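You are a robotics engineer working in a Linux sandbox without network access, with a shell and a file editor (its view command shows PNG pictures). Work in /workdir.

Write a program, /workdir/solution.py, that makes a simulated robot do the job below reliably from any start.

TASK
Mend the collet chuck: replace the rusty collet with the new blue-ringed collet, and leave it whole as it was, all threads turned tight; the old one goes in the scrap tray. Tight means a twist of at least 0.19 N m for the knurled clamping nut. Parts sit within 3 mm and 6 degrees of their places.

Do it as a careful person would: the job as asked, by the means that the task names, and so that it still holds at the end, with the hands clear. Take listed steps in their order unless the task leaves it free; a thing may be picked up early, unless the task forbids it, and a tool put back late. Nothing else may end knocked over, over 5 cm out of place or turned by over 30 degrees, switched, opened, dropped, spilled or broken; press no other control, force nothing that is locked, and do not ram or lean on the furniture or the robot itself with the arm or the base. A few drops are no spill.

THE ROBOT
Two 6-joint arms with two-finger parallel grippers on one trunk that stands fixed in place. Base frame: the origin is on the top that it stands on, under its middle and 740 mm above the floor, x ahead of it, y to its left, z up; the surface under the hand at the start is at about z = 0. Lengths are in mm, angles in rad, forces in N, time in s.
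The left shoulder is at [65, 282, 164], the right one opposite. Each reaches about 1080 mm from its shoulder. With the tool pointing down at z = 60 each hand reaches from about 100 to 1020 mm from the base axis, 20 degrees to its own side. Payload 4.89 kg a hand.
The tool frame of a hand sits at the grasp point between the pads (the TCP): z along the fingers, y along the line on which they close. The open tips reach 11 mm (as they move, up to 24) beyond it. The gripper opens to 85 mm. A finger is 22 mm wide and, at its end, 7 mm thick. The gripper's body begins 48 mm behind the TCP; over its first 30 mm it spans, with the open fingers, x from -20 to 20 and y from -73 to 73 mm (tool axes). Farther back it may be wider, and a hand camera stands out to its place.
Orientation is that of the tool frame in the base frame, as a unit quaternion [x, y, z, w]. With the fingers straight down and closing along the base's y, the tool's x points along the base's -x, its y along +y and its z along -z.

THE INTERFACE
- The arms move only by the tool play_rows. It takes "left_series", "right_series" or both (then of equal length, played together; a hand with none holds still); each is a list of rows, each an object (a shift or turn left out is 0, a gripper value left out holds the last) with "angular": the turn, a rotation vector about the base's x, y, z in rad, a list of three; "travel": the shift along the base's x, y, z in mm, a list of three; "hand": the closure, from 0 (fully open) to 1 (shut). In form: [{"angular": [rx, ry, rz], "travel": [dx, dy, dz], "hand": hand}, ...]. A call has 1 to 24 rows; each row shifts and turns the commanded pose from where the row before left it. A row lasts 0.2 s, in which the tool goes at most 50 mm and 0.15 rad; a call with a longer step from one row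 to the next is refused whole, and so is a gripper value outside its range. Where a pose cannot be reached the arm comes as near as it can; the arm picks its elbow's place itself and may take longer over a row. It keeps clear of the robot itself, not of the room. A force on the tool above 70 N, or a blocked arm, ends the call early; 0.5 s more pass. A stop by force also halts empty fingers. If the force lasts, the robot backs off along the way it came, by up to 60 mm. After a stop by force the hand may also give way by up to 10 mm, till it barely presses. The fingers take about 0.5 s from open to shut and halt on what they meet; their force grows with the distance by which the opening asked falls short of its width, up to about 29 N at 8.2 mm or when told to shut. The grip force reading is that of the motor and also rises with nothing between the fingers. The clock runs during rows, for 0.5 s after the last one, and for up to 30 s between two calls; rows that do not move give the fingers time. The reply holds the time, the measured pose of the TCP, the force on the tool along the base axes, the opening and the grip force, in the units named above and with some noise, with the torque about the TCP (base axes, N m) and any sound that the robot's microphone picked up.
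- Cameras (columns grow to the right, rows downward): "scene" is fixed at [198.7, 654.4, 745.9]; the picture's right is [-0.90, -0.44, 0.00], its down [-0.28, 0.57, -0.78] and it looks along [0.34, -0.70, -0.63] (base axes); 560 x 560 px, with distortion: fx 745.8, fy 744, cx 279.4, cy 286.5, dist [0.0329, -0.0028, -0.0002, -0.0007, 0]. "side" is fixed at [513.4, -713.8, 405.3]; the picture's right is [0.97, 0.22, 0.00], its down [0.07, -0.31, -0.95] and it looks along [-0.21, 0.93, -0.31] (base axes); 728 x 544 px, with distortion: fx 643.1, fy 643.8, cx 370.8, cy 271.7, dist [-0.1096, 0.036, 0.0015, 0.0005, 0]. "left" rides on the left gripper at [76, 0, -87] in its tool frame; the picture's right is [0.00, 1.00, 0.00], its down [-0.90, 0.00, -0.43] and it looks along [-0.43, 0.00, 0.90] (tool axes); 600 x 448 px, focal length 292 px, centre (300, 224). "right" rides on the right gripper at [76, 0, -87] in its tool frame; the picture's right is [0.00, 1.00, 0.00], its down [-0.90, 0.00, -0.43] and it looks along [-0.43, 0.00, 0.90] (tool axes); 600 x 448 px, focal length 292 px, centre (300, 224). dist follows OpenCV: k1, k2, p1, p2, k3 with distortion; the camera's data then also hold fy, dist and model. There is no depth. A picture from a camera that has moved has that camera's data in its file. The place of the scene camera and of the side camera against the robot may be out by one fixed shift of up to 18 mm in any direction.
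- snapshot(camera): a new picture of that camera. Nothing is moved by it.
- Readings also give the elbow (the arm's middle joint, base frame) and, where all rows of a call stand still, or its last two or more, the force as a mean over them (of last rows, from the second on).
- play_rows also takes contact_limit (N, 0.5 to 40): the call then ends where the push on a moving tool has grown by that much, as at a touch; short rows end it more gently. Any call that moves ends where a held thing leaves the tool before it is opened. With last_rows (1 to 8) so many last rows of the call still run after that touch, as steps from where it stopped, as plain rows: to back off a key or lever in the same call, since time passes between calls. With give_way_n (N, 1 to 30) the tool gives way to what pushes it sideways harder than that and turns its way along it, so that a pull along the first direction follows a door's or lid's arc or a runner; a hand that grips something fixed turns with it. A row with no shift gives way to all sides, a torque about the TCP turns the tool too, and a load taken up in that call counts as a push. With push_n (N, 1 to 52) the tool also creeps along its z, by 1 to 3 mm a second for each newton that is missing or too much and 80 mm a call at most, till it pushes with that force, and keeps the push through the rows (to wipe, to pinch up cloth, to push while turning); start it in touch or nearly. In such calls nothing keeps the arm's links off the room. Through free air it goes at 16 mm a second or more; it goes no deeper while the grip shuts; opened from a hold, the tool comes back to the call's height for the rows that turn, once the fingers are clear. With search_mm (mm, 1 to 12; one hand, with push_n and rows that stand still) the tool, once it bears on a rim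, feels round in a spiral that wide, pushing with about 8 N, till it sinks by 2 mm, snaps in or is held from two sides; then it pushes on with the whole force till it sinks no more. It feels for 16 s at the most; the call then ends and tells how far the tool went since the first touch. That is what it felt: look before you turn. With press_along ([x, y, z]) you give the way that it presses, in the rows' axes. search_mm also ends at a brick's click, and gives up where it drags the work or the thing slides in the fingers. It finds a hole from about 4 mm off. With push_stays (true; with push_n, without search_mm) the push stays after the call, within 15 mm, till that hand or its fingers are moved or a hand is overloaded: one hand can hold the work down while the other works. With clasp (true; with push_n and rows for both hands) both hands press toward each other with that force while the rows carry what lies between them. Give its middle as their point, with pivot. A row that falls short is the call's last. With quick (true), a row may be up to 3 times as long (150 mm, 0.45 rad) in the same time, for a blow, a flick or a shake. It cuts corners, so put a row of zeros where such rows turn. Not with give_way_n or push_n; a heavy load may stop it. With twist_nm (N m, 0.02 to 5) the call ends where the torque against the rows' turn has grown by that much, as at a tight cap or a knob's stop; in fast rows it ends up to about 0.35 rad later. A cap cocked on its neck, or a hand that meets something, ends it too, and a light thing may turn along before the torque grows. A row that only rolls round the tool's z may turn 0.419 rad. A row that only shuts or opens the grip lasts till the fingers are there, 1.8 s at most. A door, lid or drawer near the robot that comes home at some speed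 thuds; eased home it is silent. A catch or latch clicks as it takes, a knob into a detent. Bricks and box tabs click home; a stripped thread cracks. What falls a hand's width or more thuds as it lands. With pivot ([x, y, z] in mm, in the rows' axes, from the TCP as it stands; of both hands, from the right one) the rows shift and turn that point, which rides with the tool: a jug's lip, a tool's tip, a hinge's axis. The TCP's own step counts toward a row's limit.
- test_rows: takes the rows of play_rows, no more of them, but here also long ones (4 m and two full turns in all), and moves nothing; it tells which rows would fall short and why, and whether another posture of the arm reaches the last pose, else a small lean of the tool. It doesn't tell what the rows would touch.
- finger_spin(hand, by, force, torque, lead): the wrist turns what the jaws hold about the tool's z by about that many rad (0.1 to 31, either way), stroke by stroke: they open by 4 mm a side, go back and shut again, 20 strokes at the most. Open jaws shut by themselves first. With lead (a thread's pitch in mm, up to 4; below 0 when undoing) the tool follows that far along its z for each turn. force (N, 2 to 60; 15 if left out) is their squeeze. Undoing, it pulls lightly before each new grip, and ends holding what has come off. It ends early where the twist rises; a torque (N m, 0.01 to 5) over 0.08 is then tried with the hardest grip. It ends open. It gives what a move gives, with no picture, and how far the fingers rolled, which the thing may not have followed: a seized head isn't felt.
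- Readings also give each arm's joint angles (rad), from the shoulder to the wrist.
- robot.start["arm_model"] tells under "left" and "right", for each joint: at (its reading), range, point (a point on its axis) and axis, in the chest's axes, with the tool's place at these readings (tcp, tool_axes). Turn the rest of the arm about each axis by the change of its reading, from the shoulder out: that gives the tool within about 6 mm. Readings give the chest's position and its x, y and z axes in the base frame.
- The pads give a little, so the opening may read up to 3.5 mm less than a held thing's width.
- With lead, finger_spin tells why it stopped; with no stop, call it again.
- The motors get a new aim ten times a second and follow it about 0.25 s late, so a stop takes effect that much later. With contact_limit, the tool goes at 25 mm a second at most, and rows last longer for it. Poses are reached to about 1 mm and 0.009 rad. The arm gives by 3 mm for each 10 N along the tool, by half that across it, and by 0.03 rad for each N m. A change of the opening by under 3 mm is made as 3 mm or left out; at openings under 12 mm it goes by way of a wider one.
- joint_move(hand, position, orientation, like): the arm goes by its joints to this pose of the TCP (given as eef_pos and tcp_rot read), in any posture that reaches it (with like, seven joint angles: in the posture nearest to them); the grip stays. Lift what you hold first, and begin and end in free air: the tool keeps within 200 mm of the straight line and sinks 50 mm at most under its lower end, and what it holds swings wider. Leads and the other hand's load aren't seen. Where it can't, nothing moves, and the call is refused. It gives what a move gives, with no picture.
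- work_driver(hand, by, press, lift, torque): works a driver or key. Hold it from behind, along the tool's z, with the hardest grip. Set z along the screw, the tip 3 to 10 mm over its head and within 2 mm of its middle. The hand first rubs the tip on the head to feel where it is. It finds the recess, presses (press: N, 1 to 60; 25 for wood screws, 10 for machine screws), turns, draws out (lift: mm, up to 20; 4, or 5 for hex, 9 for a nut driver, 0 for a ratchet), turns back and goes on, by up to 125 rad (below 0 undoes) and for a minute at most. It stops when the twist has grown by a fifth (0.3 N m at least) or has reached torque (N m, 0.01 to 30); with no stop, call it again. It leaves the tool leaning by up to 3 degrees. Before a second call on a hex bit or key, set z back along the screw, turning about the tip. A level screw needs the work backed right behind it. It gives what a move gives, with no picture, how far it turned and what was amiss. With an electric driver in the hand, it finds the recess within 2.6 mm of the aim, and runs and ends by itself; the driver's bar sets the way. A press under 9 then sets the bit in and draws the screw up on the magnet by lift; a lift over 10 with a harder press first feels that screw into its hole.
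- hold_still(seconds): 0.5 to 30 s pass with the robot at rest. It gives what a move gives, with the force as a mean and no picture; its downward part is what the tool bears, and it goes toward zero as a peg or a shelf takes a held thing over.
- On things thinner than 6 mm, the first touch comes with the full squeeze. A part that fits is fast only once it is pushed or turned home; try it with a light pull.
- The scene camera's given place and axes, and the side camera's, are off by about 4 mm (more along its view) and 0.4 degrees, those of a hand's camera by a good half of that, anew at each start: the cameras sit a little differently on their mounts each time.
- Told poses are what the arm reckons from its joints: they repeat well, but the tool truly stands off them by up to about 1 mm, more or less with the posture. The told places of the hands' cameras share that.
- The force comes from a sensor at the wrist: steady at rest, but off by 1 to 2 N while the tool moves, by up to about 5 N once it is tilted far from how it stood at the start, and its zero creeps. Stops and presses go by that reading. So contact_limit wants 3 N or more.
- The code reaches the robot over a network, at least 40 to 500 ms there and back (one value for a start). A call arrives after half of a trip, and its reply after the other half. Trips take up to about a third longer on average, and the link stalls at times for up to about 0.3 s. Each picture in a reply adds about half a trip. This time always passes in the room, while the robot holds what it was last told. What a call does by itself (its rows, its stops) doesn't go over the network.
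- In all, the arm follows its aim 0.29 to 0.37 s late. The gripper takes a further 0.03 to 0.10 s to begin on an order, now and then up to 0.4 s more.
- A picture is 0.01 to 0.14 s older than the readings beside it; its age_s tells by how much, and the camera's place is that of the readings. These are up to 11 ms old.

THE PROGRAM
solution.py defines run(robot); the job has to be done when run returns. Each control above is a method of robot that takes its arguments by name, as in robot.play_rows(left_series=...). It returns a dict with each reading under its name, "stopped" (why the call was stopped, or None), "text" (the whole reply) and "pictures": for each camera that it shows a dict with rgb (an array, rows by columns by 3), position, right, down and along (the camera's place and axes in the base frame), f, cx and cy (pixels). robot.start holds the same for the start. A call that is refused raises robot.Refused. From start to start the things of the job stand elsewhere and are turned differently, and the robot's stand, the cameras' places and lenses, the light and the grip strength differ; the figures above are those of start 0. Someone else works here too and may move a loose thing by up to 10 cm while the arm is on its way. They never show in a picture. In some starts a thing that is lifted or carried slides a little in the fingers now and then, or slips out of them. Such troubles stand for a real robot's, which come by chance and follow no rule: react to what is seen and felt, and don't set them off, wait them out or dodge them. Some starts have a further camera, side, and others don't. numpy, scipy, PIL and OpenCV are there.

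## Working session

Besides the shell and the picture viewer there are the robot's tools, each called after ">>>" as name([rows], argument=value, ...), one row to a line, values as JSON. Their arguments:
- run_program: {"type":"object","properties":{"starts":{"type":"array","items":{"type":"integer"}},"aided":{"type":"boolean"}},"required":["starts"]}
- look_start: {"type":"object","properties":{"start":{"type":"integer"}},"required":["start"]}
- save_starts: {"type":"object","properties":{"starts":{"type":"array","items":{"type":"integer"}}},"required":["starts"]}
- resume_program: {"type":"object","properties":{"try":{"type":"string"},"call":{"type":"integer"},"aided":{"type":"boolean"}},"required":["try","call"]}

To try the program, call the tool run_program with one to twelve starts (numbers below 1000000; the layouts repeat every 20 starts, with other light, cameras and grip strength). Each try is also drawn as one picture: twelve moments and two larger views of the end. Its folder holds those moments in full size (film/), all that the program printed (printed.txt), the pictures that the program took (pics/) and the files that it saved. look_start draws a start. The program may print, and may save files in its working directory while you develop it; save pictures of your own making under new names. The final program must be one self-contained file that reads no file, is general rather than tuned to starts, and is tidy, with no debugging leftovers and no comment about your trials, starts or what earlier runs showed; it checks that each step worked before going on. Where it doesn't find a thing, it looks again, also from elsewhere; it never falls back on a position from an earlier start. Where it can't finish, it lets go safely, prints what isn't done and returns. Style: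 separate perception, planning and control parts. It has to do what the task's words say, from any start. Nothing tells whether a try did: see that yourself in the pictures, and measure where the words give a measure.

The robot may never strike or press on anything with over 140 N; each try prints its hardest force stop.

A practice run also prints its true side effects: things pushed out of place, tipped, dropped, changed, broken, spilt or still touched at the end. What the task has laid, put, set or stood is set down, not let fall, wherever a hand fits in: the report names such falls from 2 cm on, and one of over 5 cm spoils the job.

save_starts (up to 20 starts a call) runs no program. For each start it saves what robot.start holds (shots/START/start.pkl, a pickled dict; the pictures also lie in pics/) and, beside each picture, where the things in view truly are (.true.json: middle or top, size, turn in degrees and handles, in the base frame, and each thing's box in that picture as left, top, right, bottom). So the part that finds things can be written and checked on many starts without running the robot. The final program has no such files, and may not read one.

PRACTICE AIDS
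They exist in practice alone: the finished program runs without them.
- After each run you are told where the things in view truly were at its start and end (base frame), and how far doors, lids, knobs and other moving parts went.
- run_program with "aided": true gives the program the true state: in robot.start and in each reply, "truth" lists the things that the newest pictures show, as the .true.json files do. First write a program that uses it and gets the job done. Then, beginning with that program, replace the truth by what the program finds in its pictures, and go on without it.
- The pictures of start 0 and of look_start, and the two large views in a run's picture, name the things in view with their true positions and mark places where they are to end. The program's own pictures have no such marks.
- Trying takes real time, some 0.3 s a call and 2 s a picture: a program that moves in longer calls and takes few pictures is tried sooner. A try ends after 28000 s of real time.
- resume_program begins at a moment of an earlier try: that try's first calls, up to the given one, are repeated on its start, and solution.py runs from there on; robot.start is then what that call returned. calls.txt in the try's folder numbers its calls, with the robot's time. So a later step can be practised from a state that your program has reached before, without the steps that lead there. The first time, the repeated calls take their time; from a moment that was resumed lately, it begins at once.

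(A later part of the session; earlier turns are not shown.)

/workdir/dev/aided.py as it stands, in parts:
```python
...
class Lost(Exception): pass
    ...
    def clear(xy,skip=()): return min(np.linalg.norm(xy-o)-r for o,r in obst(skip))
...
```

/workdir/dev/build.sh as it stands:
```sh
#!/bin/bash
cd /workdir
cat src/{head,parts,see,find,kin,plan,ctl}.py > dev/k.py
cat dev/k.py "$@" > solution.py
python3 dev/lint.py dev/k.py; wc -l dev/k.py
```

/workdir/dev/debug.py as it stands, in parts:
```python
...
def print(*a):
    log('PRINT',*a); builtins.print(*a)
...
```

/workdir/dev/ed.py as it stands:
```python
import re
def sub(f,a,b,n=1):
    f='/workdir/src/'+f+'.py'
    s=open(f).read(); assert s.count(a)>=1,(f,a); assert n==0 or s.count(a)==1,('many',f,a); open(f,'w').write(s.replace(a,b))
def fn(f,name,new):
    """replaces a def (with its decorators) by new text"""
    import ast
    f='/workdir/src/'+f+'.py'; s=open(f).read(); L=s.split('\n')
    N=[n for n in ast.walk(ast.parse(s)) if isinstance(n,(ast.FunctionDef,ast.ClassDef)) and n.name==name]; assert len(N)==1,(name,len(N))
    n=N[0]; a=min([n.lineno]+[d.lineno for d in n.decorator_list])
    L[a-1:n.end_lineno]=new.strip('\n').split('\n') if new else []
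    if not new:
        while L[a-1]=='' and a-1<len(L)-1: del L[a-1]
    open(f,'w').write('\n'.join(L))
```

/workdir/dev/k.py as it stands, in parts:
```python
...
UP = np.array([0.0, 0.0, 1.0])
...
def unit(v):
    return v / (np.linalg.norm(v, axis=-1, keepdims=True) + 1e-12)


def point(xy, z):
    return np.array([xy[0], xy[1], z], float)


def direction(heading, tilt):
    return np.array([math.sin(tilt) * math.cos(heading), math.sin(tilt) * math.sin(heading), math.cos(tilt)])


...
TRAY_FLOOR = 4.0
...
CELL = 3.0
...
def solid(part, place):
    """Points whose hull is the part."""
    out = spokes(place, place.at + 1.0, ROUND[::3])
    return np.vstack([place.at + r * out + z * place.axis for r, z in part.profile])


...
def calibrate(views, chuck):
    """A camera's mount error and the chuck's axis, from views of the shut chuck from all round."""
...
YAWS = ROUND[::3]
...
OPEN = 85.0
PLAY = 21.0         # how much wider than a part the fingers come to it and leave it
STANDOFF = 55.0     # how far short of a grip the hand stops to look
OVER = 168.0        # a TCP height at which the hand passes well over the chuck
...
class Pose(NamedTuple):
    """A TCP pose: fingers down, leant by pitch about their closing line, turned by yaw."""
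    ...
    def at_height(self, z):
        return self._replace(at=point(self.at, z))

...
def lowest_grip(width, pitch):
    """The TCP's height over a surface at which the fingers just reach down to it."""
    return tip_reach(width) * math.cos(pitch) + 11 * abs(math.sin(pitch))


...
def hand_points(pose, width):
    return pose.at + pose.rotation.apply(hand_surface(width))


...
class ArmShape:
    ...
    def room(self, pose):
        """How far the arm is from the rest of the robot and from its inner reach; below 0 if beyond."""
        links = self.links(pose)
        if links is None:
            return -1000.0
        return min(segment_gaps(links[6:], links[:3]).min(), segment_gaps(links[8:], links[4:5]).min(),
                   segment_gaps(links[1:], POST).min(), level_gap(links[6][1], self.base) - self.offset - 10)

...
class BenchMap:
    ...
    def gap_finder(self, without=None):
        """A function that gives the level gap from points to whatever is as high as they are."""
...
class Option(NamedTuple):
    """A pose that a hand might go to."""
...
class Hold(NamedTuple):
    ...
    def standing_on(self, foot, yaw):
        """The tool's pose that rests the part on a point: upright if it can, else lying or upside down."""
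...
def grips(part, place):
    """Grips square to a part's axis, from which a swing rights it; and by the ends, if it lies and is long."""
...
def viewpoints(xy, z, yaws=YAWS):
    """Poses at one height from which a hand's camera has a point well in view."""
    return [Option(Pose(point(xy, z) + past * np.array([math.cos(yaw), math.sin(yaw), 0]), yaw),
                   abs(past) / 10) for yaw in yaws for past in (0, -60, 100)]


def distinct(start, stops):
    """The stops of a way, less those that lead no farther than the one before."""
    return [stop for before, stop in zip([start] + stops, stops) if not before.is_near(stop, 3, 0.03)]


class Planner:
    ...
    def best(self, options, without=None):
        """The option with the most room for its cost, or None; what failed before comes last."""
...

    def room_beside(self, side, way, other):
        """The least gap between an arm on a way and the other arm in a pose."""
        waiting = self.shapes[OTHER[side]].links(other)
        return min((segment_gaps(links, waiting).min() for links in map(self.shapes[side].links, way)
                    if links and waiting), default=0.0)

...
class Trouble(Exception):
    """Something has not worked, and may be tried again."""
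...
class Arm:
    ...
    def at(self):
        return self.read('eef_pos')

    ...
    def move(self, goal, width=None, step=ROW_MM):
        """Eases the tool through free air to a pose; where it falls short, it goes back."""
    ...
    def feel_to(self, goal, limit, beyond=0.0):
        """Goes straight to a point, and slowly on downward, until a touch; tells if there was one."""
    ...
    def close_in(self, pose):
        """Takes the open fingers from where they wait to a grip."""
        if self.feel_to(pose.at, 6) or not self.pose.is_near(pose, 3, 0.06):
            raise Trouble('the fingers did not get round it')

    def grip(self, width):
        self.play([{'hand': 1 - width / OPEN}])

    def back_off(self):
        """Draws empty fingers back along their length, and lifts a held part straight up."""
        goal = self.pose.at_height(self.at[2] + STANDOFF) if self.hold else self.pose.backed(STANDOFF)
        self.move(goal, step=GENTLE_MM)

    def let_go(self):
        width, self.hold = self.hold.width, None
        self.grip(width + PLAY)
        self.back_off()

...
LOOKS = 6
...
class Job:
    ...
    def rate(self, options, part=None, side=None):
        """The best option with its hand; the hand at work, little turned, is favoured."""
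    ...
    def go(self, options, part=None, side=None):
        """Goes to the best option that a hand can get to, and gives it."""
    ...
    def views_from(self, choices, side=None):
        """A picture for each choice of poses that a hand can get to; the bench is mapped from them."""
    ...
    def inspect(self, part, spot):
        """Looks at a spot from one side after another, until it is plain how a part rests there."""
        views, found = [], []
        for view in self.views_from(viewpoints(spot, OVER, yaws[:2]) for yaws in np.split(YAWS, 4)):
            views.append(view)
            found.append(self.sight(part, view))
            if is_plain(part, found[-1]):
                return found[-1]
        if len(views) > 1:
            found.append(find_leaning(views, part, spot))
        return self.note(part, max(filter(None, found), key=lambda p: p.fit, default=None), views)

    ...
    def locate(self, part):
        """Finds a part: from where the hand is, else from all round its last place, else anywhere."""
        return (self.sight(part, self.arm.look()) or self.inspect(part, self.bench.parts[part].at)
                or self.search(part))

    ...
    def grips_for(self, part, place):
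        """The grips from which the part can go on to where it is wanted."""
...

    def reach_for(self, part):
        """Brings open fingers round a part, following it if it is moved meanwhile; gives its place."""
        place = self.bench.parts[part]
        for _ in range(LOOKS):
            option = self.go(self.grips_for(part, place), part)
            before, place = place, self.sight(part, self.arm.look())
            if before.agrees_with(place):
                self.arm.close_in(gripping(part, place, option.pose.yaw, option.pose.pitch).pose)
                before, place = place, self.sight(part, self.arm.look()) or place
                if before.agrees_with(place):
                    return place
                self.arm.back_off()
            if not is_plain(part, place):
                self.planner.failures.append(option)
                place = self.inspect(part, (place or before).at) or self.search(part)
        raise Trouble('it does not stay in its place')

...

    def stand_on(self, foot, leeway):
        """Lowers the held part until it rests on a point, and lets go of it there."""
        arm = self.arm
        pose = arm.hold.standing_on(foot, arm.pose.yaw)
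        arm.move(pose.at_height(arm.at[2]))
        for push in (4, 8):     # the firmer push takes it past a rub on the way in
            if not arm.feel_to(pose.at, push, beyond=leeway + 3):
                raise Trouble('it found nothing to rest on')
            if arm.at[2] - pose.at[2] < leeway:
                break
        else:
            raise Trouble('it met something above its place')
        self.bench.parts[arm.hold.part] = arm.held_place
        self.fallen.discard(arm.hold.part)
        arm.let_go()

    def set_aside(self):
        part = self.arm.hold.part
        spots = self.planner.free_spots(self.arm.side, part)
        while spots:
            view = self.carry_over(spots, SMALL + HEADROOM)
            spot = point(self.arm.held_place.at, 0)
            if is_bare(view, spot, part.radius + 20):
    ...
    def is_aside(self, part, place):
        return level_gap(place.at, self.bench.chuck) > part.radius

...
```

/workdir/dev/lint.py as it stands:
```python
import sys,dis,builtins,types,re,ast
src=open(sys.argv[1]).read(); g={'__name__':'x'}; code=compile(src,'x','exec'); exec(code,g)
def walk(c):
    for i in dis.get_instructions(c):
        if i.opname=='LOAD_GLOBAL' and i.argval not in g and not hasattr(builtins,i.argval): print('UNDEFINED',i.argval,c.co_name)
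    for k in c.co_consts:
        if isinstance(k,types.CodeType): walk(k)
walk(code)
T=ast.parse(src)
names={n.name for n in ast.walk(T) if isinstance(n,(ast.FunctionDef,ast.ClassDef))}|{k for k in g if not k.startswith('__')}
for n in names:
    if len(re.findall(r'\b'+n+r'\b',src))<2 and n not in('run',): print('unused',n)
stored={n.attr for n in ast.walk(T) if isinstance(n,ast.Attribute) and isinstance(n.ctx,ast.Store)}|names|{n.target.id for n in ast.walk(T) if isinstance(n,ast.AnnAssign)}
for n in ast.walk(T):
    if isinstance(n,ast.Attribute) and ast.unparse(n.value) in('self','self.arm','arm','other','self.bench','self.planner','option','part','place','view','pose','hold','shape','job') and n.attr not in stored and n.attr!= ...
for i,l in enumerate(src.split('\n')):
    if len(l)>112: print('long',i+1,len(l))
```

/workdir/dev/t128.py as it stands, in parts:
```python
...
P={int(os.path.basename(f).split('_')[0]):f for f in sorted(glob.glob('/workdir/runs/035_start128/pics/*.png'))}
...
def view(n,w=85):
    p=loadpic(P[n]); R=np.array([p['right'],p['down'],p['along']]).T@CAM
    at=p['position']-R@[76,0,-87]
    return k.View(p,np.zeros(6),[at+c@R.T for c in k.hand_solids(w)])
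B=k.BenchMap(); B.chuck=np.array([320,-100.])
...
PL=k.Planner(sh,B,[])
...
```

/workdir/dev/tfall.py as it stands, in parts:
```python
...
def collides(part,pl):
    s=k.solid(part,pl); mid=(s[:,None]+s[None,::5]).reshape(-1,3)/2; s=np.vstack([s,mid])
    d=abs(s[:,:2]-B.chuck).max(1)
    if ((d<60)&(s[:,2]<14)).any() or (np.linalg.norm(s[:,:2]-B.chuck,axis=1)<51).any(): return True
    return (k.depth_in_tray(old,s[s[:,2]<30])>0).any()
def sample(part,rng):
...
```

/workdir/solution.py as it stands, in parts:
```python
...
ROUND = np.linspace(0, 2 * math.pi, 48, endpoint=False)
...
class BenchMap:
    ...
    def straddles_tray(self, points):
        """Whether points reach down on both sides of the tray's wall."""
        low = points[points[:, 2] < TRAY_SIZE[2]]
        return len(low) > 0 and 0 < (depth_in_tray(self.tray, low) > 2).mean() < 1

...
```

```bash
cd /workdir/dev && cat mkresume.py; echo ------; cat resume.py | cut -c1-200 | head -30; echo ------; cat drops.py; sed -n '80,200p' debug.py; tail -32 ../runs/035_start128/calls.txt | tr '\n' ';'
```

```text
# mkresume.py run call first_step last_step  -> dev/resume.py
import sys,re,base64,zlib; sys.path.insert(0,'dev')
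from common import *
from k import *
run,call,a,b=sys.argv[1],*map(int,sys.argv[2:5]); start=int(run.split('start')[1])
f=f'runs/{run}/states.pkl'
if os.path.exists(f):
    S=pickle.load(open(f,'rb')); S=S[max(n for n in S if n<=call)]
else:
    V={n:m for n,m in views(run).items() if n<=call}; B=BenchMap(); S=dict(parts={},arms={},on=0.0)
    for n,m in V.items():
        if 'views_from' in m['who']: B.add(vw(m))
        S['arms'][m['side']]=(m['mount'],m['chuck']); S['arm']=m['side']
        for key,p in (('blue',NEW),('rusty',OLD),('brass',RING),('nut',NUT)):
            t=tplace(m,key)
            if t: S['parts'][p.name]=(np.array(t['centre'],float),UP,0.0)
        t=tplace(m,'tray')
        if t: S['tray']=(point(t['centre'],4),UP,1.0)
    cal=[eval(l.split('calibrate')[1].split('  (')[0].strip()) for l in open(f'runs/{run}/log.txt') if 'calibrate' in l]
    order=[]
    for m in V.values():
        if 'measure_chuck' in m['who'] and m['side'] not in order: order.append(m['side'])
    for side,c in zip(order,cal): S['arms'][side]=(np.array(c[0]),np.array(c[1]))
    S.update(free=np.packbits(B.free),chuck=np.array(cal[-1][1]))
d=pickle.load(open(f'shots/{start%20}/start.pkl','rb')); S['model']=d['arm_model']
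open('dev/resume.py','w').write(f'''
import base64,zlib
_S=pickle.loads(zlib.decompress(base64.b64decode({base64.b64encode(zlib.compress(pickle.dumps(S)))!r})))
_N[0]={call}; CAP[0]={call}+300
_init=Job.__init__
def init(s,robot):
    robot.start.setdefault('arm_model',_S['model']); _init(s,robot); b=s.bench
    b.free=np.unpackbits(_S['free'])[:b.free.size].reshape(b.free.shape)>0; b.chuck=_S['chuck']; b.tray=Place(*_S['tray'])
    b.parts={{p:Place(*_S['parts'][p.name]) for p in (NEW,OLD,RING,NUT)}}
    for k,(m,c) in _S['arms'].items(): s.arms[k].mount,s.arms[k].chuck=m,c
    s.arm=s.arms[_S['arm']]; s.screwed_on=_S['on']; s.option=Option(s.arm.pose)
Job.__init__=init
_steps0=Job.steps
Job.steps=lambda s:_steps0(s)[{a}:{b}+1]
''')
------

import base64,zlib
_S=pickle.loads(zlib.decompress(base64.b64decode(b'eJztW3uQHEUZn729y4YQspEIJfFwQAGjFVOBIEQCzoaLLEUkPIKGCBgvlz324HJ37O2SO0iYCTGB00WCmZTFYRkegsaK+ACrJKbY5iEUxhBBUZEiGUKSiiVFFiMykcmuM9Pvnp6ZvbWsihbfH8lMT
_N[0]=186; CAP[0]=186+300
_init=Job.__init__
def init(s,robot):
    robot.start.setdefault('arm_model',_S['model']); _init(s,robot); b=s.bench
    b.free=np.unpackbits(_S['free'])[:b.free.size].reshape(b.free.shape)>0; b.chuck=_S['chuck']; b.tray=Place(*_S['tray'])
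    b.parts={p:Place(*_S['parts'][p.name]) for p in (NEW,OLD,RING,NUT)}
    for k,(m,c) in _S['arms'].items(): s.arms[k].mount,s.arms[k].chuck=m,c
    s.arm=s.arms[_S['arm']]; s.screwed_on=_S['on']; s.option=Option(s.arm.pose)
Job.__init__=init
_steps0=Job.steps
Job.steps=lambda s:_steps0(s)[6:6+1]
------

# ---- dev only: lets parts go on purpose, to test the recovery
import random
DROPS={}
CHOICE=['nut']
SHARE=(0.1,0.6)
STEPS=(0,1,6)
_R=[None]
_play=Arm.play
def play(s,rows,**limits):
    if _R[0] is None: _R[0]=random.Random(str(s.robot.start['left_eef_pos'])+str(CHOICE)); DROPS[_R[0].choice(CHOICE)]=1
    if s.hold and not limits and DROPS.get(s.hold.part.name,0)>0 and s.held_place.tilt<0.2:
        d=np.cumsum([np.linalg.norm(r.get('travel',[0,0,0])[:2]) for r in rows])
        if d[-1]>80:
            sh=_R[0].uniform(*SHARE); i=max(int(np.searchsorted(d,sh*d[-1])),0)
            log('DROP',s.hold.part.name,'share',round(sh,2)); builtins.print('(test drop)')
            DROPS[s.hold.part.name]-=1
            rows=[dict(x) for x in (rows+[{},{}])[:i+2]]+[{},{'hand':1},{},{}]
            rows[i]['hand']=1-(s.width+8)/85
    return _play(s,rows,**limits)
Arm.play=play
_steps=Job.steps
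Job.steps=lambda s:[_steps(s)[i] for i in STEPS]
CAP[0]=330
STATES={}
_fetch=Job.fetch
def fetch(s,part):
    b=s.bench
    STATES[_N[0]]=dict(free=np.packbits(b.free),chuck=b.chuck,tray=tuple(b.tray),parts={p.name:tuple(v) for p,v in b.parts.items()},arms={k:(a.mount,a.chuck) for k,a in s.arms.items()},arm=s.arm.side,on=s.screwed_on)
    pickle.dump(STATES,open('states.pkl','wb')); log('FETCH',part.name,'at call',_N[0])
    return _fetch(s,part)
Job.fetch=fetch
125 388.5 s play_rows;126 388.6 s snapshot;127 391.9 s play_rows;128 392.0 s snapshot;129 394.2 s play_rows;130 394.7 s test_rows;131 399.2 s play_rows;132 399.3 s test_rows;133 401.2 s play_rows;134 403.4 s play_rows;135 404.9 s play_rows;136 405.0 s snapshot;137 411.8 s play_rows;138 412.0 s snapshot;139 419.0 s play_rows;140 419.1 s snapshot;141 426.0 s play_rows;142 426.2 s snapshot;143 433.3 s play_rows;144 433.4 s snapshot;145 440.6 s play_rows;146 440.8 s snapshot;147 448.0 s play_rows;148 448.1 s snapshot;149 455.2 s play_rows;150 455.4 s snapshot;151 462.1 s play_rows;152 462.2 s snapshot;153 469.4 s play_rows;154 469.5 s snapshot;155 477.3 s play_rows;156 478.7 s play_rows;
```

```bash
cd /workdir && md5sum solution.py dev/final_035.py dev/k.py && diff -r src dev/src_034 && echo "src unchanged" ; ls runs | tail -3
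```

```text
a1e90629b2e7b5e5807df7a27350be83  solution.py
a1e90629b2e7b5e5807df7a27350be83  dev/final_035.py
a1e90629b2e7b5e5807df7a27350be83  dev/k.py
src unchanged
040_start131
041_start131
042_start131
```

```bash
cd /workdir/dev && python3 - <<'E'
from ed import *
fn('ctl','stand_on','''
    def stand_on(self, foot, leeway):
        """Lowers the held part until it rests on a point, and lets go of it there.

        Finger tips that would meet the ground first are stopped just short of it.
        """
        arm = self.arm
        pose = arm.hold.standing_on(foot, arm.pose.yaw)
        under_tips = pose.at[2] - lowest_grip(arm.hold.width, pose.pitch) - min(foot[2], TRAY_FLOOR)
        arm.move(pose.at_height(arm.at[2]))
        for push in (4, 8):     # the firmer push takes it past a rub on the way in
            touched = arm.feel_to(pose.at, push, beyond=min(leeway + 3, under_tips - 1))
            if not touched and under_tips > leeway + 4:
                raise Trouble('it found nothing to rest on')
            if arm.at[2] - pose.at[2] < leeway:
                break
        else:
            raise Trouble('it met something above its place')
        self.bench.parts[arm.hold.part] = arm.held_place
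        self.fallen.discard(arm.hold.part)
        arm.let_go()
''')
sub('kin',"STANDOFF = 55.0 ","NUDGE = 45.0        # how far a cornered part is pushed\nSTANDOFF = 55.0 ")
sub('plan','''def distinct(start, stops):
''','''def all_round(xy):
    """Choices of viewpoints on four sides of a point."""
    return [viewpoints(xy, OVER, yaws[:2]) for yaws in np.split(YAWS, 4)]


def distinct(start, stops):
''')
sub('ctl',"self.views_from(viewpoints(spot, OVER, yaws[:2]) for yaws in np.split(YAWS, 4)):","self.views_from(all_round(spot)):")
sub('plan','''    def room_beside(self, side, way, other):
''','''    def nudges(self, part):
        """Options from which shut fingers push a part over the bench to where it has more room."""
        place, gap = self.bench.parts[part], self.bench.gap_finder(part)
        body, options = solid(part, place), []
        z = max(place.at[2] - 8, 2.0) + lowest_grip(0, 0)
        for heading in YAWS:
            way = direction(heading, math.pi / 2)
            gaps = [gap(body + share * NUDGE * way).min() for share in np.linspace(0, 1, 6)]
            if min(gaps) < min(gaps[0], 0) - CELL:
                continue
            rear = point(place.at, z) + ((body - place.at) @ way).min() * way
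            for yaw in (heading - math.pi / 2, heading + math.pi / 2):
                end = Option(Pose(rear + (NUDGE - 8) * way, yaw), width=0.0)
                options.append(Option(Pose(rear - 24 * way, yaw), -min(gaps[-1], 40) / 2, STANDOFF * UP, 0.0,
                                      then=(end,)))
        return options

    def room_beside(self, side, way, other):
''')
sub('ctl','''    def reach_for(self, part):
''','''    def make_way_to(self, part):
        """For a part that no grip fits: maps its surroundings anew, and if need be pushes it clear."""
        place = self.bench.parts[part]
        trays = [tray for tray in map(find_tray, self.views_from(all_round(place.at))) if tray and tray.fit > 0.5]
        self.bench.tray = max(trays, key=lambda tray: tray.fit, default=self.bench.tray)
        if self.rate(self.grips_for(part, place), part) is None:
            option = self.go(self.planner.nudges(part), part)
            self.arm.close_in(option.pose)
            self.arm.feel_to(option.then[0].pose.at, 6)
            self.arm.back_off()
            self.arm.grip(OPEN)
        return self.locate(part)

    def reach_for(self, part):
''')
sub('ctl','''        for _ in range(LOOKS):
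            option = self.go(self.grips_for(part, place), part)
''','''        for _ in range(LOOKS):
            options = self.grips_for(part, place)
            if self.is_aside(part, place) and self.rate(options, part) is None:
                place = self.make_way_to(part)
                continue
            option = self.go(options, part)
''')
E
cd .. && dev/build.sh && cp dev/final_035.py solution.py && cd dev && cat > tnudge.py <<'E'
import k,numpy as np,collections
from tfall import *
def grippable(part,pl):
    B.parts={part:pl}
    return PL.best([o._replace(side=s) for o in k.grips(part,pl) for s in sh],part) is not None
def two(a):
    i,part=a; part=[k.OLD,k.NUT][part]
    pl=sample(part,np.random.default_rng(i)); first=pl; hist=[]
    for n in range(4):
        if grippable(part,pl): return part.name,n,hist
        o=PL.best([o._replace(side=s) for o in PL.nudges(part) for s in sh],part)
        if o is None: return part.name,'none',hist+[(pl.at-k.point(B.chuck,0)).round().tolist(),pl.axis.round(1).tolist()]
        way=k.unit(o.then[0].pose.at-o.pose.at)
        hit=any(collides(part,pl._replace(at=pl.at+d*way)) for d in (15,30,45))
        g=B.gap_finder(part)
        hist.append(((pl.at-k.point(B.chuck,0))[:2].round().tolist(),way[:2].round(1).tolist(),'hit' if hit else '',round(min(g(k.hand_points(x.pose,0.0)).min() for x in (o,o.then[0])))))
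        pl=pl._replace(at=pl.at+k.NUDGE*way)
    return part.name,'stuck',hist
if __name__=='__main__':
    R=Pool().map(two,[(i,p) for p in range(2) for i in range(150)])
    print(collections.Counter(r[:2] for r in R))
    for r in R:
        if r[1]: print(r)
E
OMP_NUM_THREADS=1 python3 tnudge.py | tail -35 | cut -c1-230
```

```text
ATTR? sum 522
long 1530 114
1708 dev/k.py
1.4394808878118086
Counter({('rusty collet', 0): 140, ('nut', 0): 127, ('nut', 1): 13, ('rusty collet', 1): 5, ('nut', 'stuck'): 4, ('nut', 2): 4, ('rusty collet', 'none'): 2, ('rusty collet', 2): 2, ('nut', 'none'): 2, ('rusty collet', 3): 1})
('rusty collet', 1, [([63.0, -152.0], [0.0, 1.0], '', 3)])
('rusty collet', 1, [([-102.0, -163.0], [-0.4, 0.9], '', -3)])
('rusty collet', 1, [([69.0, -191.0], [0.0, -1.0], 'hit', 9)])
('rusty collet', 1, [([59.0, -178.0], [0.0, -1.0], 'hit', -3)])
('rusty collet', 'none', [([-6.0, -82.0], [0.9, -0.4], 'hit', -21), [36.0, -99.0, 15.0], [-0.9, -0.5, 0.1]])
('rusty collet', 2, [([66.0, -155.0], [0.0, 1.0], '', 6), ([66.0, -110.0], [0.9, -0.4], '', -12)])
('rusty collet', 'none', [([35.0, -84.0], [-0.9, -0.4], 'hit', -11), [-7.0, -102.0, 15.0], [0.9, -0.5, 0.1]])
('rusty collet', 1, [([57.0, -152.0], [0.0, 1.0], '', -6)])
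('rusty collet', 3, [([-95.0, -153.0], [0.0, -1.0], '', 6), ([-95.0, -198.0], [0.0, -1.0], '', 9), ([-95.0, -243.0], [-0.7, 0.7], '', 7)])
('rusty collet', 2, [([-94.0, -158.0], [0.0, -1.0], '', 6), ([-94.0, -203.0], [0.0, -1.0], '', 9)])
('nut', 1, [([-99.0, -139.0], [-0.4, -0.9], '', -3)])
('nut', 1, [([73.0, -131.0], [0.0, 1.0], '', 15)])
('nut', 1, [([-99.0, -192.0], [-0.4, -0.9], '', -6)])
('nut', 'none', [([72.0, -146.0], [0.0, 1.0], '', 12), ([72.0, -101.0], [-0.9, -0.4], 'hit', 10), [30.0, -119.0, 29.0], [-0.7, 0.7, 0.0]])
('nut', 'stuck', [([79.0, -158.0], [0.0, 1.0], '', 20), ([79.0, -113.0], [0.0, -1.0], '', 3), ([79.0, -158.0], [0.0, 1.0], '', 20), ([79.0, -113.0], [0.0, -1.0], '', 3)])
('nut', 'stuck', [([83.0, -125.0], [0.0, -1.0], '', 17), ([83.0, -170.0], [0.0, 1.0], '', 22), ([83.0, -125.0], [0.0, -1.0], '', 17), ([83.0, -170.0], [0.0, 1.0], '', 22)])
('nut', 2, [([78.0, -151.0], [0.0, 1.0], '', 18), ([78.0, -106.0], [0.4, -0.9], '', -13)])
('nut', 2, [([79.0, -189.0], [0.0, 1.0], '', 18), ([79.0, -144.0], [0.0, 1.0], '', 21)])
('nut', 'stuck', [([80.0, -169.0], [0.0, 1.0], '', 19), ([80.0, -124.0], [0.0, -1.0], '', 13), ([80.0, -169.0], [0.0, 1.0], '', 19), ([80.0, -124.0], [0.0, -1.0], '', 13)])
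('nut', 'none', [([69.0, -117.0], [-1.0, 0.0], 'hit', 6), [24.0, -117.0, 29.0], [-0.0, -1.0, 0.0]])
('nut', 2, [([71.0, -141.0], [0.0, 1.0], '', 12), ([71.0, -96.0], [1.0, 0.0], '', -9)])
('nut', 1, [([-99.0, -195.0], [-0.4, -0.9], '', -6)])
('nut', 2, [([71.0, -126.0], [0.0, 1.0], '', 12), ([71.0, -81.0], [1.0, 0.0], '', -19)])
('nut', 1, [([-100.0, -138.0], [-0.7, -0.7], '', -6)])
('nut', 1, [([83.0, -147.0], [0.0, 1.0], '', 24)])
('nut', 1, [([-101.0, -136.0], [-0.4, -0.9], '', 6)])
('nut', 1, [([-105.0, -156.0], [-0.4, -0.9], '', -6)])
('nut', 'stuck', [([76.0, -130.0], [0.0, -1.0], '', 15), ([76.0, -175.0], [0.0, 1.0], '', 15), ([76.0, -130.0], [0.0, -1.0], '', 15), ([76.0, -175.0], [0.0, 1.0], '', 15)])
('nut', 1, [([57.0, -95.0], [1.0, 0.0], '', -9)])
('nut', 1, [([-107.0, -125.0], [-0.7, -0.7], '', -3)])
('nut', 1, [([-81.0, -71.0], [-0.9, 0.4], '', -9)])
('nut', 1, [([85.0, -241.0], [0.4, 0.9], '', 24)])
('nut', 1, [([-100.0, -200.0], [-0.4, -0.9], '', -7)])
```

```bash
cd /workdir/dev && python3 - <<'E'
from ed import *
sub('kin',"NUDGE = 45.0        # how far a cornered part is pushed\n","")
fn('plan','nudges','''
    def nudges(self, part):
        """Options from which shut fingers push a part to the nearest place with room all round it."""
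        place, gap = self.bench.parts[part], self.bench.gap_finder(part)
        body, options = solid(part, place), []
        least = min(gap(body).min(), 0) - CELL
        middle = point(place.at, max(place.at[2] - 8, 2.0) + lowest_grip(0, 0))
        for heading in ROUND:
            way = direction(heading, math.pi / 2)
            rear = middle + ((body - place.at) @ way).min() * way
            for length in range(30, 170, 10):
                room = gap(body + length * way).min()
                if room < least or self.bench.straddles_tray(body + length * way):
                    break
                if room > 15:
                    for yaw in heading + ROUND[::12]:
                        start, end = (Pose(rear + ahead * way, yaw) for ahead in (-24, length - 10))
                        options.append(Option(start, length / 10, STANDOFF * UP, 0.0,
                                              then=(Option(end, width=0.0),)))
                    break
        return options
''')
sub('ctl','''        trays = [tray for tray in map(find_tray, self.views_from(all_round(place.at))) if tray and tray.fit > 0.5]
''','''        views = self.views_from(all_round(place.at))
        trays = [tray for tray in map(find_tray, views) if tray and tray.fit > 0.5]
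''')
E
cd .. && dev/build.sh && cp dev/final_035.py solution.py && cd dev && sed -i 's/way=k.unit(o.then\[0\].pose.at-o.pose.at)/way=k.unit(o.then[0].pose.at-o.pose.at); L=np.linalg.norm(o.then[0].pose.at-o.pose.at)-14/; s/for d in (15,30,45)/for d in np.arange(10,L,10)/; s/k.NUDGE\*way/L*way/; s/way\[:2\].round(1).tolist()/(L*way[:2]).round().tolist()/' tnudge.py && OMP_NUM_THREADS=1 python3 tnudge.py | tail -34 | cut -c1-200
```

```text
ATTR? sum 522
1712 dev/k.py
Counter({('rusty collet', 0): 140, ('nut', 0): 127, ('nut', 1): 23, ('rusty collet', 1): 10})
('rusty collet', 1, [([63.0, -152.0], [17.0, -129.0], '', -3)])
('rusty collet', 1, [([-102.0, -163.0], [-16.0, 58.0], '', 3)])
('rusty collet', 1, [([69.0, -191.0], [0.0, -80.0], 'hit', 6)])
('rusty collet', 1, [([59.0, -178.0], [0.0, -120.0], 'hit', -3)])
('rusty collet', 1, [([-6.0, -82.0], [119.0, 16.0], 'hit', -3)])
('rusty collet', 1, [([66.0, -155.0], [17.0, -129.0], '', 3)])
('rusty collet', 1, [([35.0, -84.0], [69.0, 9.0], 'hit', -12)])
('rusty collet', 1, [([57.0, -152.0], [18.0, -139.0], '', -7)])
('rusty collet', 1, [([-95.0, -153.0], [-0.0, -130.0], '', 6)])
('rusty collet', 1, [([-94.0, -158.0], [-12.0, 89.0], '', 3)])
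('nut', 1, [([-99.0, -139.0], [-21.0, -77.0], '', 3)])
('nut', 1, [([73.0, -131.0], [27.0, -65.0], '', 4)])
('nut', 1, [([-99.0, -192.0], [-12.0, -89.0], '', 6)])
('nut', 1, [([72.0, -146.0], [16.0, -119.0], '', 11)])
('nut', 1, [([79.0, -158.0], [16.0, -119.0], '', 18)])
('nut', 1, [([83.0, -125.0], [10.0, -79.0], '', 11)])
('nut', 1, [([78.0, -151.0], [16.0, -119.0], '', 16)])
('nut', 1, [([79.0, -189.0], [0.0, -90.0], '', 18)])
('nut', 1, [([80.0, -169.0], [13.0, -99.0], '', 18)])
('nut', 1, [([69.0, -117.0], [28.0, -11.0], '', -6)])
('nut', 1, [([71.0, -141.0], [18.0, -139.0], '', 12)])
('nut', 1, [([-99.0, -195.0], [-10.0, -79.0], '', 6)])
('nut', 1, [([71.0, -126.0], [25.0, -43.0], '', -3)])
('nut', 1, [([-100.0, -138.0], [-8.0, 59.0], '', 9)])
('nut', 1, [([83.0, -147.0], [10.0, -39.0], '', 15)])
('nut', 1, [([-101.0, -136.0], [-23.0, -55.0], '', 6)])
('nut', 1, [([-105.0, -156.0], [-16.0, -58.0], '', 3)])
('nut', 1, [([76.0, -130.0], [19.0, -46.0], '', 4)])
('nut', 1, [([57.0, -95.0], [40.0, 0.0], '', -6)])
('nut', 1, [([-107.0, -125.0], [-19.0, -46.0], '', 13)])
('nut', 1, [([-81.0, -71.0], [-29.0, 8.0], '', -7)])
('nut', 1, [([85.0, -241.0], [11.0, 28.0], '', 19)])
('nut', 1, [([-100.0, -200.0], [-19.0, 46.0], '', -3)])
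```

```bash
cd /workdir; echo "force stops:"; grep -H "passed its limit" runs/*/log.txt | cut -c1-200 | head; grep -l "passed its lim\|tool passed" runs/*/log.txt runs/*/printed.txt | head -20; echo "close_in touches:"; grep -H "close_in/feel_to.*stopped" runs/*/log.txt | cut -c1-210 | head -30
```

```text
force stops:
runs/017_start6/log.txt:356 r go/travel/move 692.0 [212.8, 25.5, 119.7] 1.57 0.33 F [7.3, -6.3, 12.2] Tz 0.26 w 69.7  stopped in row 4 (left hand): the force on the tool passed its limit at 83 
runs/017_start6/log.txt
runs/042_start131/printed.txt
close_in touches:
runs/017_start17/log.txt:263 r reach_for/close_in/feel_to 619.9 [245.9, 8.5, 53.2] -1.57 0.0 F [-0.1, 1.1, 0.4] Tz 0.0 w 68.5  stopped in row 4 (right hand): the force on the tool changed by as much as 
runs/017_start17/log.txt:285 r reach_for/close_in/feel_to 638.6 [245.8, 8.5, 38.7] -1.19 0.01 F [-0.4, -0.2, 0.4] Tz -0.02 w 68.5  stopped in row 7 (right hand): the force on the tool changed by as much as 
runs/017_start17/log.txt:319 r reach_for/close_in/feel_to 680.5 [245.7, 7.9, 57.1] 1.57 -0.0 F [-0.2, 0.6, 0.7] Tz -0.01 w 68.5  stopped in row 3 (right hand): the force on the tool changed by as much as 
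runs/017_start19/log.txt:209 r reach_for/close_in/feel_to 471.6 [179.1, -2.9, 28.7] 0.78 0.0 F [0.1, 1.5, 1.6] Tz 0.02 w 68.0  stopped in row 8 (right hand): the force on the tool changed by as much as 
runs/017_start19/log.txt:222 l reach_for/close_in/feel_to 501.3 [180.9, -2.8, 27.9] 0.79 0.0 F [0.0, 0.7, 2.7] Tz 0.03 w 68.9  stopped in row 8 (left hand): the force on the tool changed by as much as w
runs/017_start6/log.txt:288 r reach_for/close_in/feel_to 634.6 [208.3, 5.0, 37.8] -1.18 0.01 F [-0.2, 0.2, 1.1] Tz 0.04 w 68.4  stopped in row 8 (right hand): the force on the tool changed by as much as 
runs/017_start6/log.txt:310 r reach_for/close_in/feel_to 650.5 [208.3, 5.0, 52.3] -1.57 -0.0 F [-0.2, -0.3, 0.9] Tz 0.05 w 68.4  stopped in row 4 (right hand): the force on the tool changed by as much as 
runs/017_start6/log.txt:339 r reach_for/close_in/feel_to 684.0 [208.1, 19.7, 50.5] 1.57 0.3 F [0.1, 0.8, 0.2] Tz -0.01 w 68.4  stopped in row 5 (right hand): the force on the tool changed by as much as 
runs/017_start8/log.txt:142 l reach_for/close_in/feel_to 383.8 [237.7, -118.4, 28.5] 0.39 -0.01 F [-0.7, 0.9, 2.2] Tz -0.01 w 68.1  stopped in row 8 (left hand): the force on the tool changed by as much as w
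runs/017_start8/log.txt:155 r reach_for/close_in/feel_to 411.0 [237.4, -118.9, 28.9] 0.4 -0.0 F [0.5, 0.4, 0.9] Tz 0.03 w 68.1  stopped in row 8 (right hand): the force on the tool changed by as much as 
runs/019_start0/log.txt:154 l reach_for/close_in/feel_to 465.7 [393.2, 285.1, 39.8] -1.35 0.0 F [-0.5, 0.4, 1.1] Tz 0.0 w 54.4  stopped in row 11 (left hand): the force on the tool changed by as much as 
runs/019_start0/log.txt:166 r reach_for/close_in/feel_to 503.9 [392.2, 286.8, 40.7] 1.77 -0.0 F [0.2, -0.2, 1.6] Tz -0.03 w 54.4  stopped in row 12 (right hand): the force on the tool changed by as much as
runs/019_start0/log.txt:176 r reach_for/close_in/feel_to 533.7 [392.5, 286.6, 40.7] -1.36 0.01 F [-0.3, -0.1, 1.5] Tz 0.0 w 54.4  stopped in row 12 (right hand): the force on the tool changed by as much as
runs/019_start0/log.txt:189 l reach_for/close_in/feel_to 574.2 [391.7, 285.8, 40.0] 1.77 0.0 F [0.1, 0.1, 1.5] Tz 0.0 w 54.4  stopped in row 12 (left hand): the force on the tool changed by as much as 
runs/019_start0/log.txt:198 l reach_for/close_in/feel_to 597.0 [393.9, 279.3, 42.1] 1.77 -0.3 F [0.3, 0.6, 1.0] Tz 0.01 w 54.4  stopped in row 12 (left hand): the force on the tool changed by as much as 
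runs/019_start0/log.txt:211 r reach_for/close_in/feel_to 638.0 [393.9, 279.7, 43.1] 1.78 -0.3 F [0.0, -0.8, 1.5] Tz 0.02 w 54.4  stopped in row 12 (right hand): the force on the tool changed by as much as
runs/019_start0/log.txt:222 r reach_for/close_in/feel_to 664.4 [390.6, 295.7, 43.0] 1.78 0.3 F [0.9, 0.0, 1.3] Tz -0.06 w 54.4  stopped in row 12 (right hand): the force on the tool changed by as much as
runs/019_start0/log.txt:238 l reach_for/close_in/feel_to 706.6 [394.0, 278.3, 42.5] -1.37 0.3 F [0.8, 0.7, 1.2] Tz 0.01 w 54.4  stopped in row 11 (left hand): the force on the tool changed by as much as 
runs/019_start0/log.txt:247 l reach_for/close_in/feel_to 728.5 [391.3, 292.8, 42.5] -1.38 -0.3 F [0.3, -0.9, 2.5] Tz -0.01 w 54.4  stopped in row 12 (left hand): the force on the tool changed by as much as 
runs/019_start6/log.txt:149 l reach_for/close_in/feel_to 430.2 [308.9, -157.7, 27.6] -0.79 0.77 F [2.9, -0.8, -1.9] Tz 0.02 w 54.7  stopped in row 11 (left hand): the force on the tool changed by as much as 
runs/019_start6/log.txt:165 r reach_for/close_in/feel_to 473.4 [308.3, -158.1, 28.2] -0.79 0.77 F [0.0, -0.7, 0.4] Tz 0.02 w 54.0  stopped in row 12 (right hand): the force on the tool changed by as much as
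runs/019_start8/log.txt:122 l reach_for/close_in/feel_to 400.2 [297.7, -190.1, 51.7] 0.46 0.3 F [0.3, 1.0, 2.9] Tz -0.04 w 54.4  stopped in row 10 (left hand): the force on the tool changed by as much as 
runs/019_start8/log.txt:132 l reach_for/close_in/feel_to 432.1 [296.3, -190.9, 52.1] -2.7 -0.3 F [0.5, 1.1, 1.6] Tz -0.02 w 54.4  stopped in row 11 (left hand): the force on the tool changed by as much as 
runs/021_start0/log.txt:126 l reach_for/close_in/feel_to 378.8 [372.0, -83.2, 49.4] -1.31 -0.0 F [-0.4, 0.3, -0.1] Tz -0.02 w 53.8  stopped in row 11 (left hand): the force on the tool changed by as much as 
runs/021_start0/log.txt:137 r reach_for/close_in/feel_to 415.2 [373.1, -82.0, 44.5] 1.77 0.0 F [0.0, 0.1, 2.3] Tz 0.0 w 54.4  stopped in row 12 (right hand): the force on the tool changed by as much as
runs/021_start0/log.txt:147 r reach_for/close_in/feel_to 443.6 [372.8, -82.3, 44.6] -1.38 0.0 F [0.5, 0.3, 2.1] Tz -0.01 w 54.1  stopped in row 12 (right hand): the force on the tool changed by as much as
runs/021_start0/log.txt:156 r reach_for/close_in/feel_to 467.5 [369.6, -68.8, 47.8] 0.21 -0.0 F [0.5, -0.9, 1.1] Tz -0.02 w 65.3  stopped in row 12 (right hand): the force on the tool changed by as much as
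runs/021_start2/log.txt:136 l reach_for/close_in/feel_to 404.7 [183.6, -205.1, 44.1] -2.36 -0.0 F [-0.1, 0.0, 2.8] Tz 0.03 w 54.3  stopped in row 12 (left hand): the force on the tool changed by as much as 
```

```bash
cd /workdir/dev && python3 - <<'E'
from ed import *
sub('plan','''                        start, end = (Pose(rear + ahead * way, yaw) for ahead in (-24, length - 10))
                        options.append(Option(start, length / 10, STANDOFF * UP, 0.0,
                                              then=(Option(end, width=0.0),)))
''','''                        push = [Option(Pose(rear + ahead * way, yaw), length / 10, STANDOFF * UP, 0.0)
                                for ahead in np.linspace(-24, length - 10, 4)]
                        options.append(push[0]._replace(then=tuple(push[1:])))
''')
sub('ctl','option.then[0].pose.at','option.then[-1].pose.at')
E
cd .. && dev/build.sh && cd dev && cat > st128.py <<'E'
from t128 import *
arms={}
for ns in ((25,30,36,42),(53,58,64,70)):
    side=P[ns[0]].split('_')[-1][:-4]; arms[side]=k.calibrate([view(n) for n in ns],B.chuck); print(side,arms[side])
parts={p.name:tuple(v) for p,v in B.parts.items()}
S=dict(free=np.packbits(B.free),chuck=arms[side][1],tray=tuple(old),parts=parts,arms=arms,arm='left',on=0.0)
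pickle.dump({135:S},open('/workdir/runs/035_start128/states.pkl','wb'))
E
python3 st128.py | tail -4; cd ..; python3 dev/mkresume.py 035_start128 135 3 6 && dev/build.sh dev/debug.py dev/resume.py
```

```text
ATTR? sum 522
1712 dev/k.py
left (array([-2.84052664e-01, -1.31643764e+00, -2.11413199e+00, -2.38624542e-03,
        2.65298152e-03,  1.04977966e-03]), array([ 319.37119933, -100.35193999]))
right (array([ 3.96038279e-01,  1.28767787e+00, -2.88450359e-01,  2.10279542e-03,
        8.71917842e-04,  5.73052489e-04]), array([ 319.89720535, -100.18548594]))
ATTR? sum 522
1712 dev/k.py
```

>>> resume_program(try="035_start128", call=135)

```text
start 128: the program ran to its end; ended at 996 s after 198 calls; force stops 0; side effects: none; picture: runs/043_start128/film.png
truly, at the start (base frame, mm): new blue-ringed collet middle [209.0, 154.0, 22.0], turned -36.0 degrees; brass thrust ring middle [320.0, -100.0, 94.0], turned -90.0 degrees; knurled clamping nut middle [320.0, -100.0, 85.0], turned -90.0 degrees; scrap tray top [307.0, -278.0, 4.0], turned -86.0 degrees; new green-ringed collet middle [340.0, 86.0, 27.0], turned -90.0 degrees; new yellow-ringed collet middle [340.0, 214.0, 27.0], turned -90.0 degrees; leaflet middle [585.0, -199.0, 133.0], turned -96.0 degrees; masking tape middle [660.0, 420.0, 13.0], turned -72.0 degrees
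truly, at the end (base frame, mm): new blue-ringed collet middle [320.0, -100.0, 69.0], turned -82.0 degrees; brass thrust ring middle [319.0, -100.0, 94.0], turned -135.0 degrees; knurled clamping nut middle [320.0, -100.0, 85.0], turned -83.0 degrees; rusty collet middle [299.0, -297.0, 19.0], turned -89.0 degrees; scrap tray top [303.0, -303.0, 4.0], turned -90.0 degrees; scrap tray middle [303.0, -303.0, 15.0], turned -90.0 degrees; leaflet middle [585.0, -199.0, 133.0], turned -96.0 degrees; new green-ringed collet middle [340.0, 86.0, 27.0], turned -90.0 degrees; new yellow-ringed collet middle [340.0, 214.0, 27.0], turned -90.0 degrees
The rusty collet: it slipped out of the fingers.
Done: put the rusty collet in the tray.
Done: put in the new collet.
Done: put on the thrust ring.
The nut: the right hand fell short of its pose.
The nut: the right hand fell short of its pose.
Done: put on the nut and tighten it.
The nut bore a twist of 0.27 N m.
```

```bash
cd /workdir; L=runs/043_start128/log.txt; sed -n '1,/Done: put the rusty/p' $L | grep -v "LOOK\|travel/move" | cut -c1-150; echo ....; grep -B9 -A3 "fell short" $L | cut -c1-170
```

```text
FETCH rusty collet at call 135
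      find_tray  [301.0, -304.0, 4.0] tilt 1.57 hd 1.54 fit 0.92  (0.2s)
      find_tray  [304.0, -301.0, 4.0] tilt 1.57 hd 1.61 fit 0.58  (0.2s)
      find_tray  [298.0, -307.0, 4.0] tilt 1.57 hd 1.54 fit 0.55  (0.2s)
      find_tray  [304.0, -304.0, 4.0] tilt 1.57 hd 1.54 fit 0.83  (0.2s)
      find_loose rusty collet [343.9, -184.0, 14.9] tilt 1.44 hd -1.09 fit 0.39  col 0.61 (4.5s)
      find_again rusty collet [346.1, -183.6, 15.5] tilt 1.47 hd -1.31 fit 0.32  col 0.60 (0.1s)
      find_loose rusty collet [345.9, -184.6, 15.0] tilt 1.44 hd -1.22 fit 0.35  col 0.68 (4.4s)
      find_again rusty collet [345.9, -184.6, 15.4] tilt 1.47 hd -1.22 fit 0.35  col 0.69 (0.1s)
165 l reach_for/close_in/feel_to 475.7 [350.2, -197.6, 34.3] -1.09 0.0 F [-0.2, -0.4, 0.0] Tz -0.01 w 54.2  
      find_loose rusty collet None  (4.2s)
      find_again rusty collet [346.5, -185.3, 16.3] tilt 1.52 hd -1.23 fit 0.32  col 0.70 (0.1s)
167 l fetch/fetch/grip 481.7 [350.7, -197.8, 34.3] -1.08 0.0 F [-0.3, -0.1, 0.2] Tz -0.01 w 33.5  
PRINT The rusty collet: it slipped out of the fingers.
172 l run/recover/grip 490.4 [350.7, -198.1, 96.9] -1.08 -0.0 F [-0.5, 0.0, -0.4] Tz -0.01 w 54.2  
173 l recover/back_off/move 492.4 [350.8, -198.0, 151.5] -1.08 0.0 F [0.1, -0.3, -0.5] Tz -0.02 w 54.2  
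      find_loose rusty collet [346.8, -182.1, 15.0] tilt 1.44 hd -1.18 fit 0.36  col 0.62 (5.0s)
FETCH rusty collet at call 174
      find_loose rusty collet [347.5, -183.7, 15.0] tilt 1.44 hd -1.13 fit 0.35  col 0.68 (4.6s)
      find_again rusty collet [347.5, -183.6, 15.0] tilt 1.44 hd -1.15 fit 0.35  col 0.68 (0.1s)
178 l reach_for/close_in/feel_to 509.0 [354.3, -196.5, 34.9] -1.18 -0.0 F [-0.4, -0.6, 0.0] Tz 0.01 w 54.2  
      find_loose rusty collet None  (4.2s)
      find_again rusty collet [347.5, -185.4, 15.5] tilt 1.47 hd -1.11 fit 0.31  col 0.71 (0.1s)
180 l fetch/fetch/grip 515.3 [354.3, -196.7, 35.0] -1.18 -0.0 F [0.1, -0.3, -0.2] Tz 0.0 w 33.2  
      find_held rusty collet [298.8, -304.9, 85.5] tilt 1.87 hd -0.00 fit 0.46 d [-2.5, -1.3, 7.0] col 0.99 (0.5s)
      find_tray  [307.0, -304.0, 4.0] tilt 1.57 hd 1.54 fit 0.66  (0.2s)
185 l scrap/stand_on/move 525.6 [306.4, -303.8, 99.0] -0.0 -0.47 F [-0.3, -0.1, -1.6] Tz 0.03 w 33.2  
186 l scrap/stand_on/feel_to 529.9 [307.3, -304.0, 38.4] -0.0 -0.47 F [-0.9, 0.1, 1.2] Tz 0.03 w 33.2  stopped in row 18 (left hand): the force on the
187 l stand_on/let_go/grip 531.2 [307.2, -304.0, 38.3] -0.0 -0.47 F [-0.9, -0.1, 0.5] Tz 0.04 w 54.2  
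188 l let_go/back_off/move 533.2 [282.2, -304.4, 87.5] -0.0 -0.46 F [-0.4, -0.4, 0.0] Tz 0.05 w 54.2  
      find_tray  [307.0, -304.0, 4.0] tilt 1.57 hd 1.54 fit 0.93  (0.2s)
      find_in_tray rusty collet [299.2, -296.0, 19.0] tilt 1.44 hd 0.00 fit 0.40  col 0.79 (4.3s)
PRINT Done: put the rusty collet in the tray.
....
273   LOOK right
      find_held nut [207.0, 24.3, 82.9] tilt 0.01 fit 0.63 d [-0.8, -2.3, 0.4] col 0.92 (0.3s)
      is_bare  True  (0.0s)
274 r set_aside/stand_on/move 769.2 [204.3, 17.7, 94.9] 1.18 -0.79 F [-0.7, 0.6, 0.1] Tz -0.05 w 57.7  
275 r set_aside/stand_on/feel_to 773.6 [204.5, 17.5, 32.4] 1.18 -0.79 F [-1.2, 0.5, 0.1] Tz -0.09 w 57.7  stopped in row 18 (right hand): the force on the tool changed by
276 r stand_on/let_go/grip 774.8 [204.5, 17.6, 32.5] 1.18 -0.79 F [-1.2, 0.4, 2.9] Tz -0.1 w 79.7  
277 r let_go/back_off/move 776.5 [192.0, -12.5, 64.5] 1.18 -0.79 F [-0.5, 0.9, 2.8] Tz -0.06 w 79.7  
278 r let_go/back_off/move 777.5 [192.1, -12.5, 64.5] 1.18 -0.79 F [-0.6, 0.9, 2.7] Tz -0.07 w 79.7  
279 r let_go/back_off/move 779.4 [204.5, 17.3, 32.5] 1.18 -0.79 F [-0.6, 0.0, 2.5] Tz -0.02 w 79.7  
PRINT The nut: the right hand fell short of its pose.
280 r run/recover/grip 780.5 [204.6, 17.3, 32.6] 1.18 -0.79 F [-0.7, 0.0, 2.5] Tz -0.03 w 79.7  
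281 r recover/back_off/move 782.1 [192.0, -13.3, 64.3] 1.18 -0.79 F [-1.0, 0.4, 2.3] Tz -0.09 w 79.7  
282 r recover/back_off/move 783.2 [191.8, -12.8, 65.5] 1.18 -0.79 F [-1.0, 0.7, 2.3] Tz -0.09 w 79.7  
283 r recover/back_off/move 785.0 [204.9, 16.6, 32.7] 1.18 -0.79 F [-0.5, 0.1, 3.1] Tz -0.01 w 79.7  
PRINT The nut: the right hand fell short of its pose.
284   LOOK right
      find_loose nut [210.3, 41.6, 19.0] tilt 0.00 fit 0.47  col 0.67 (10.2s)
285   LOOK right
```

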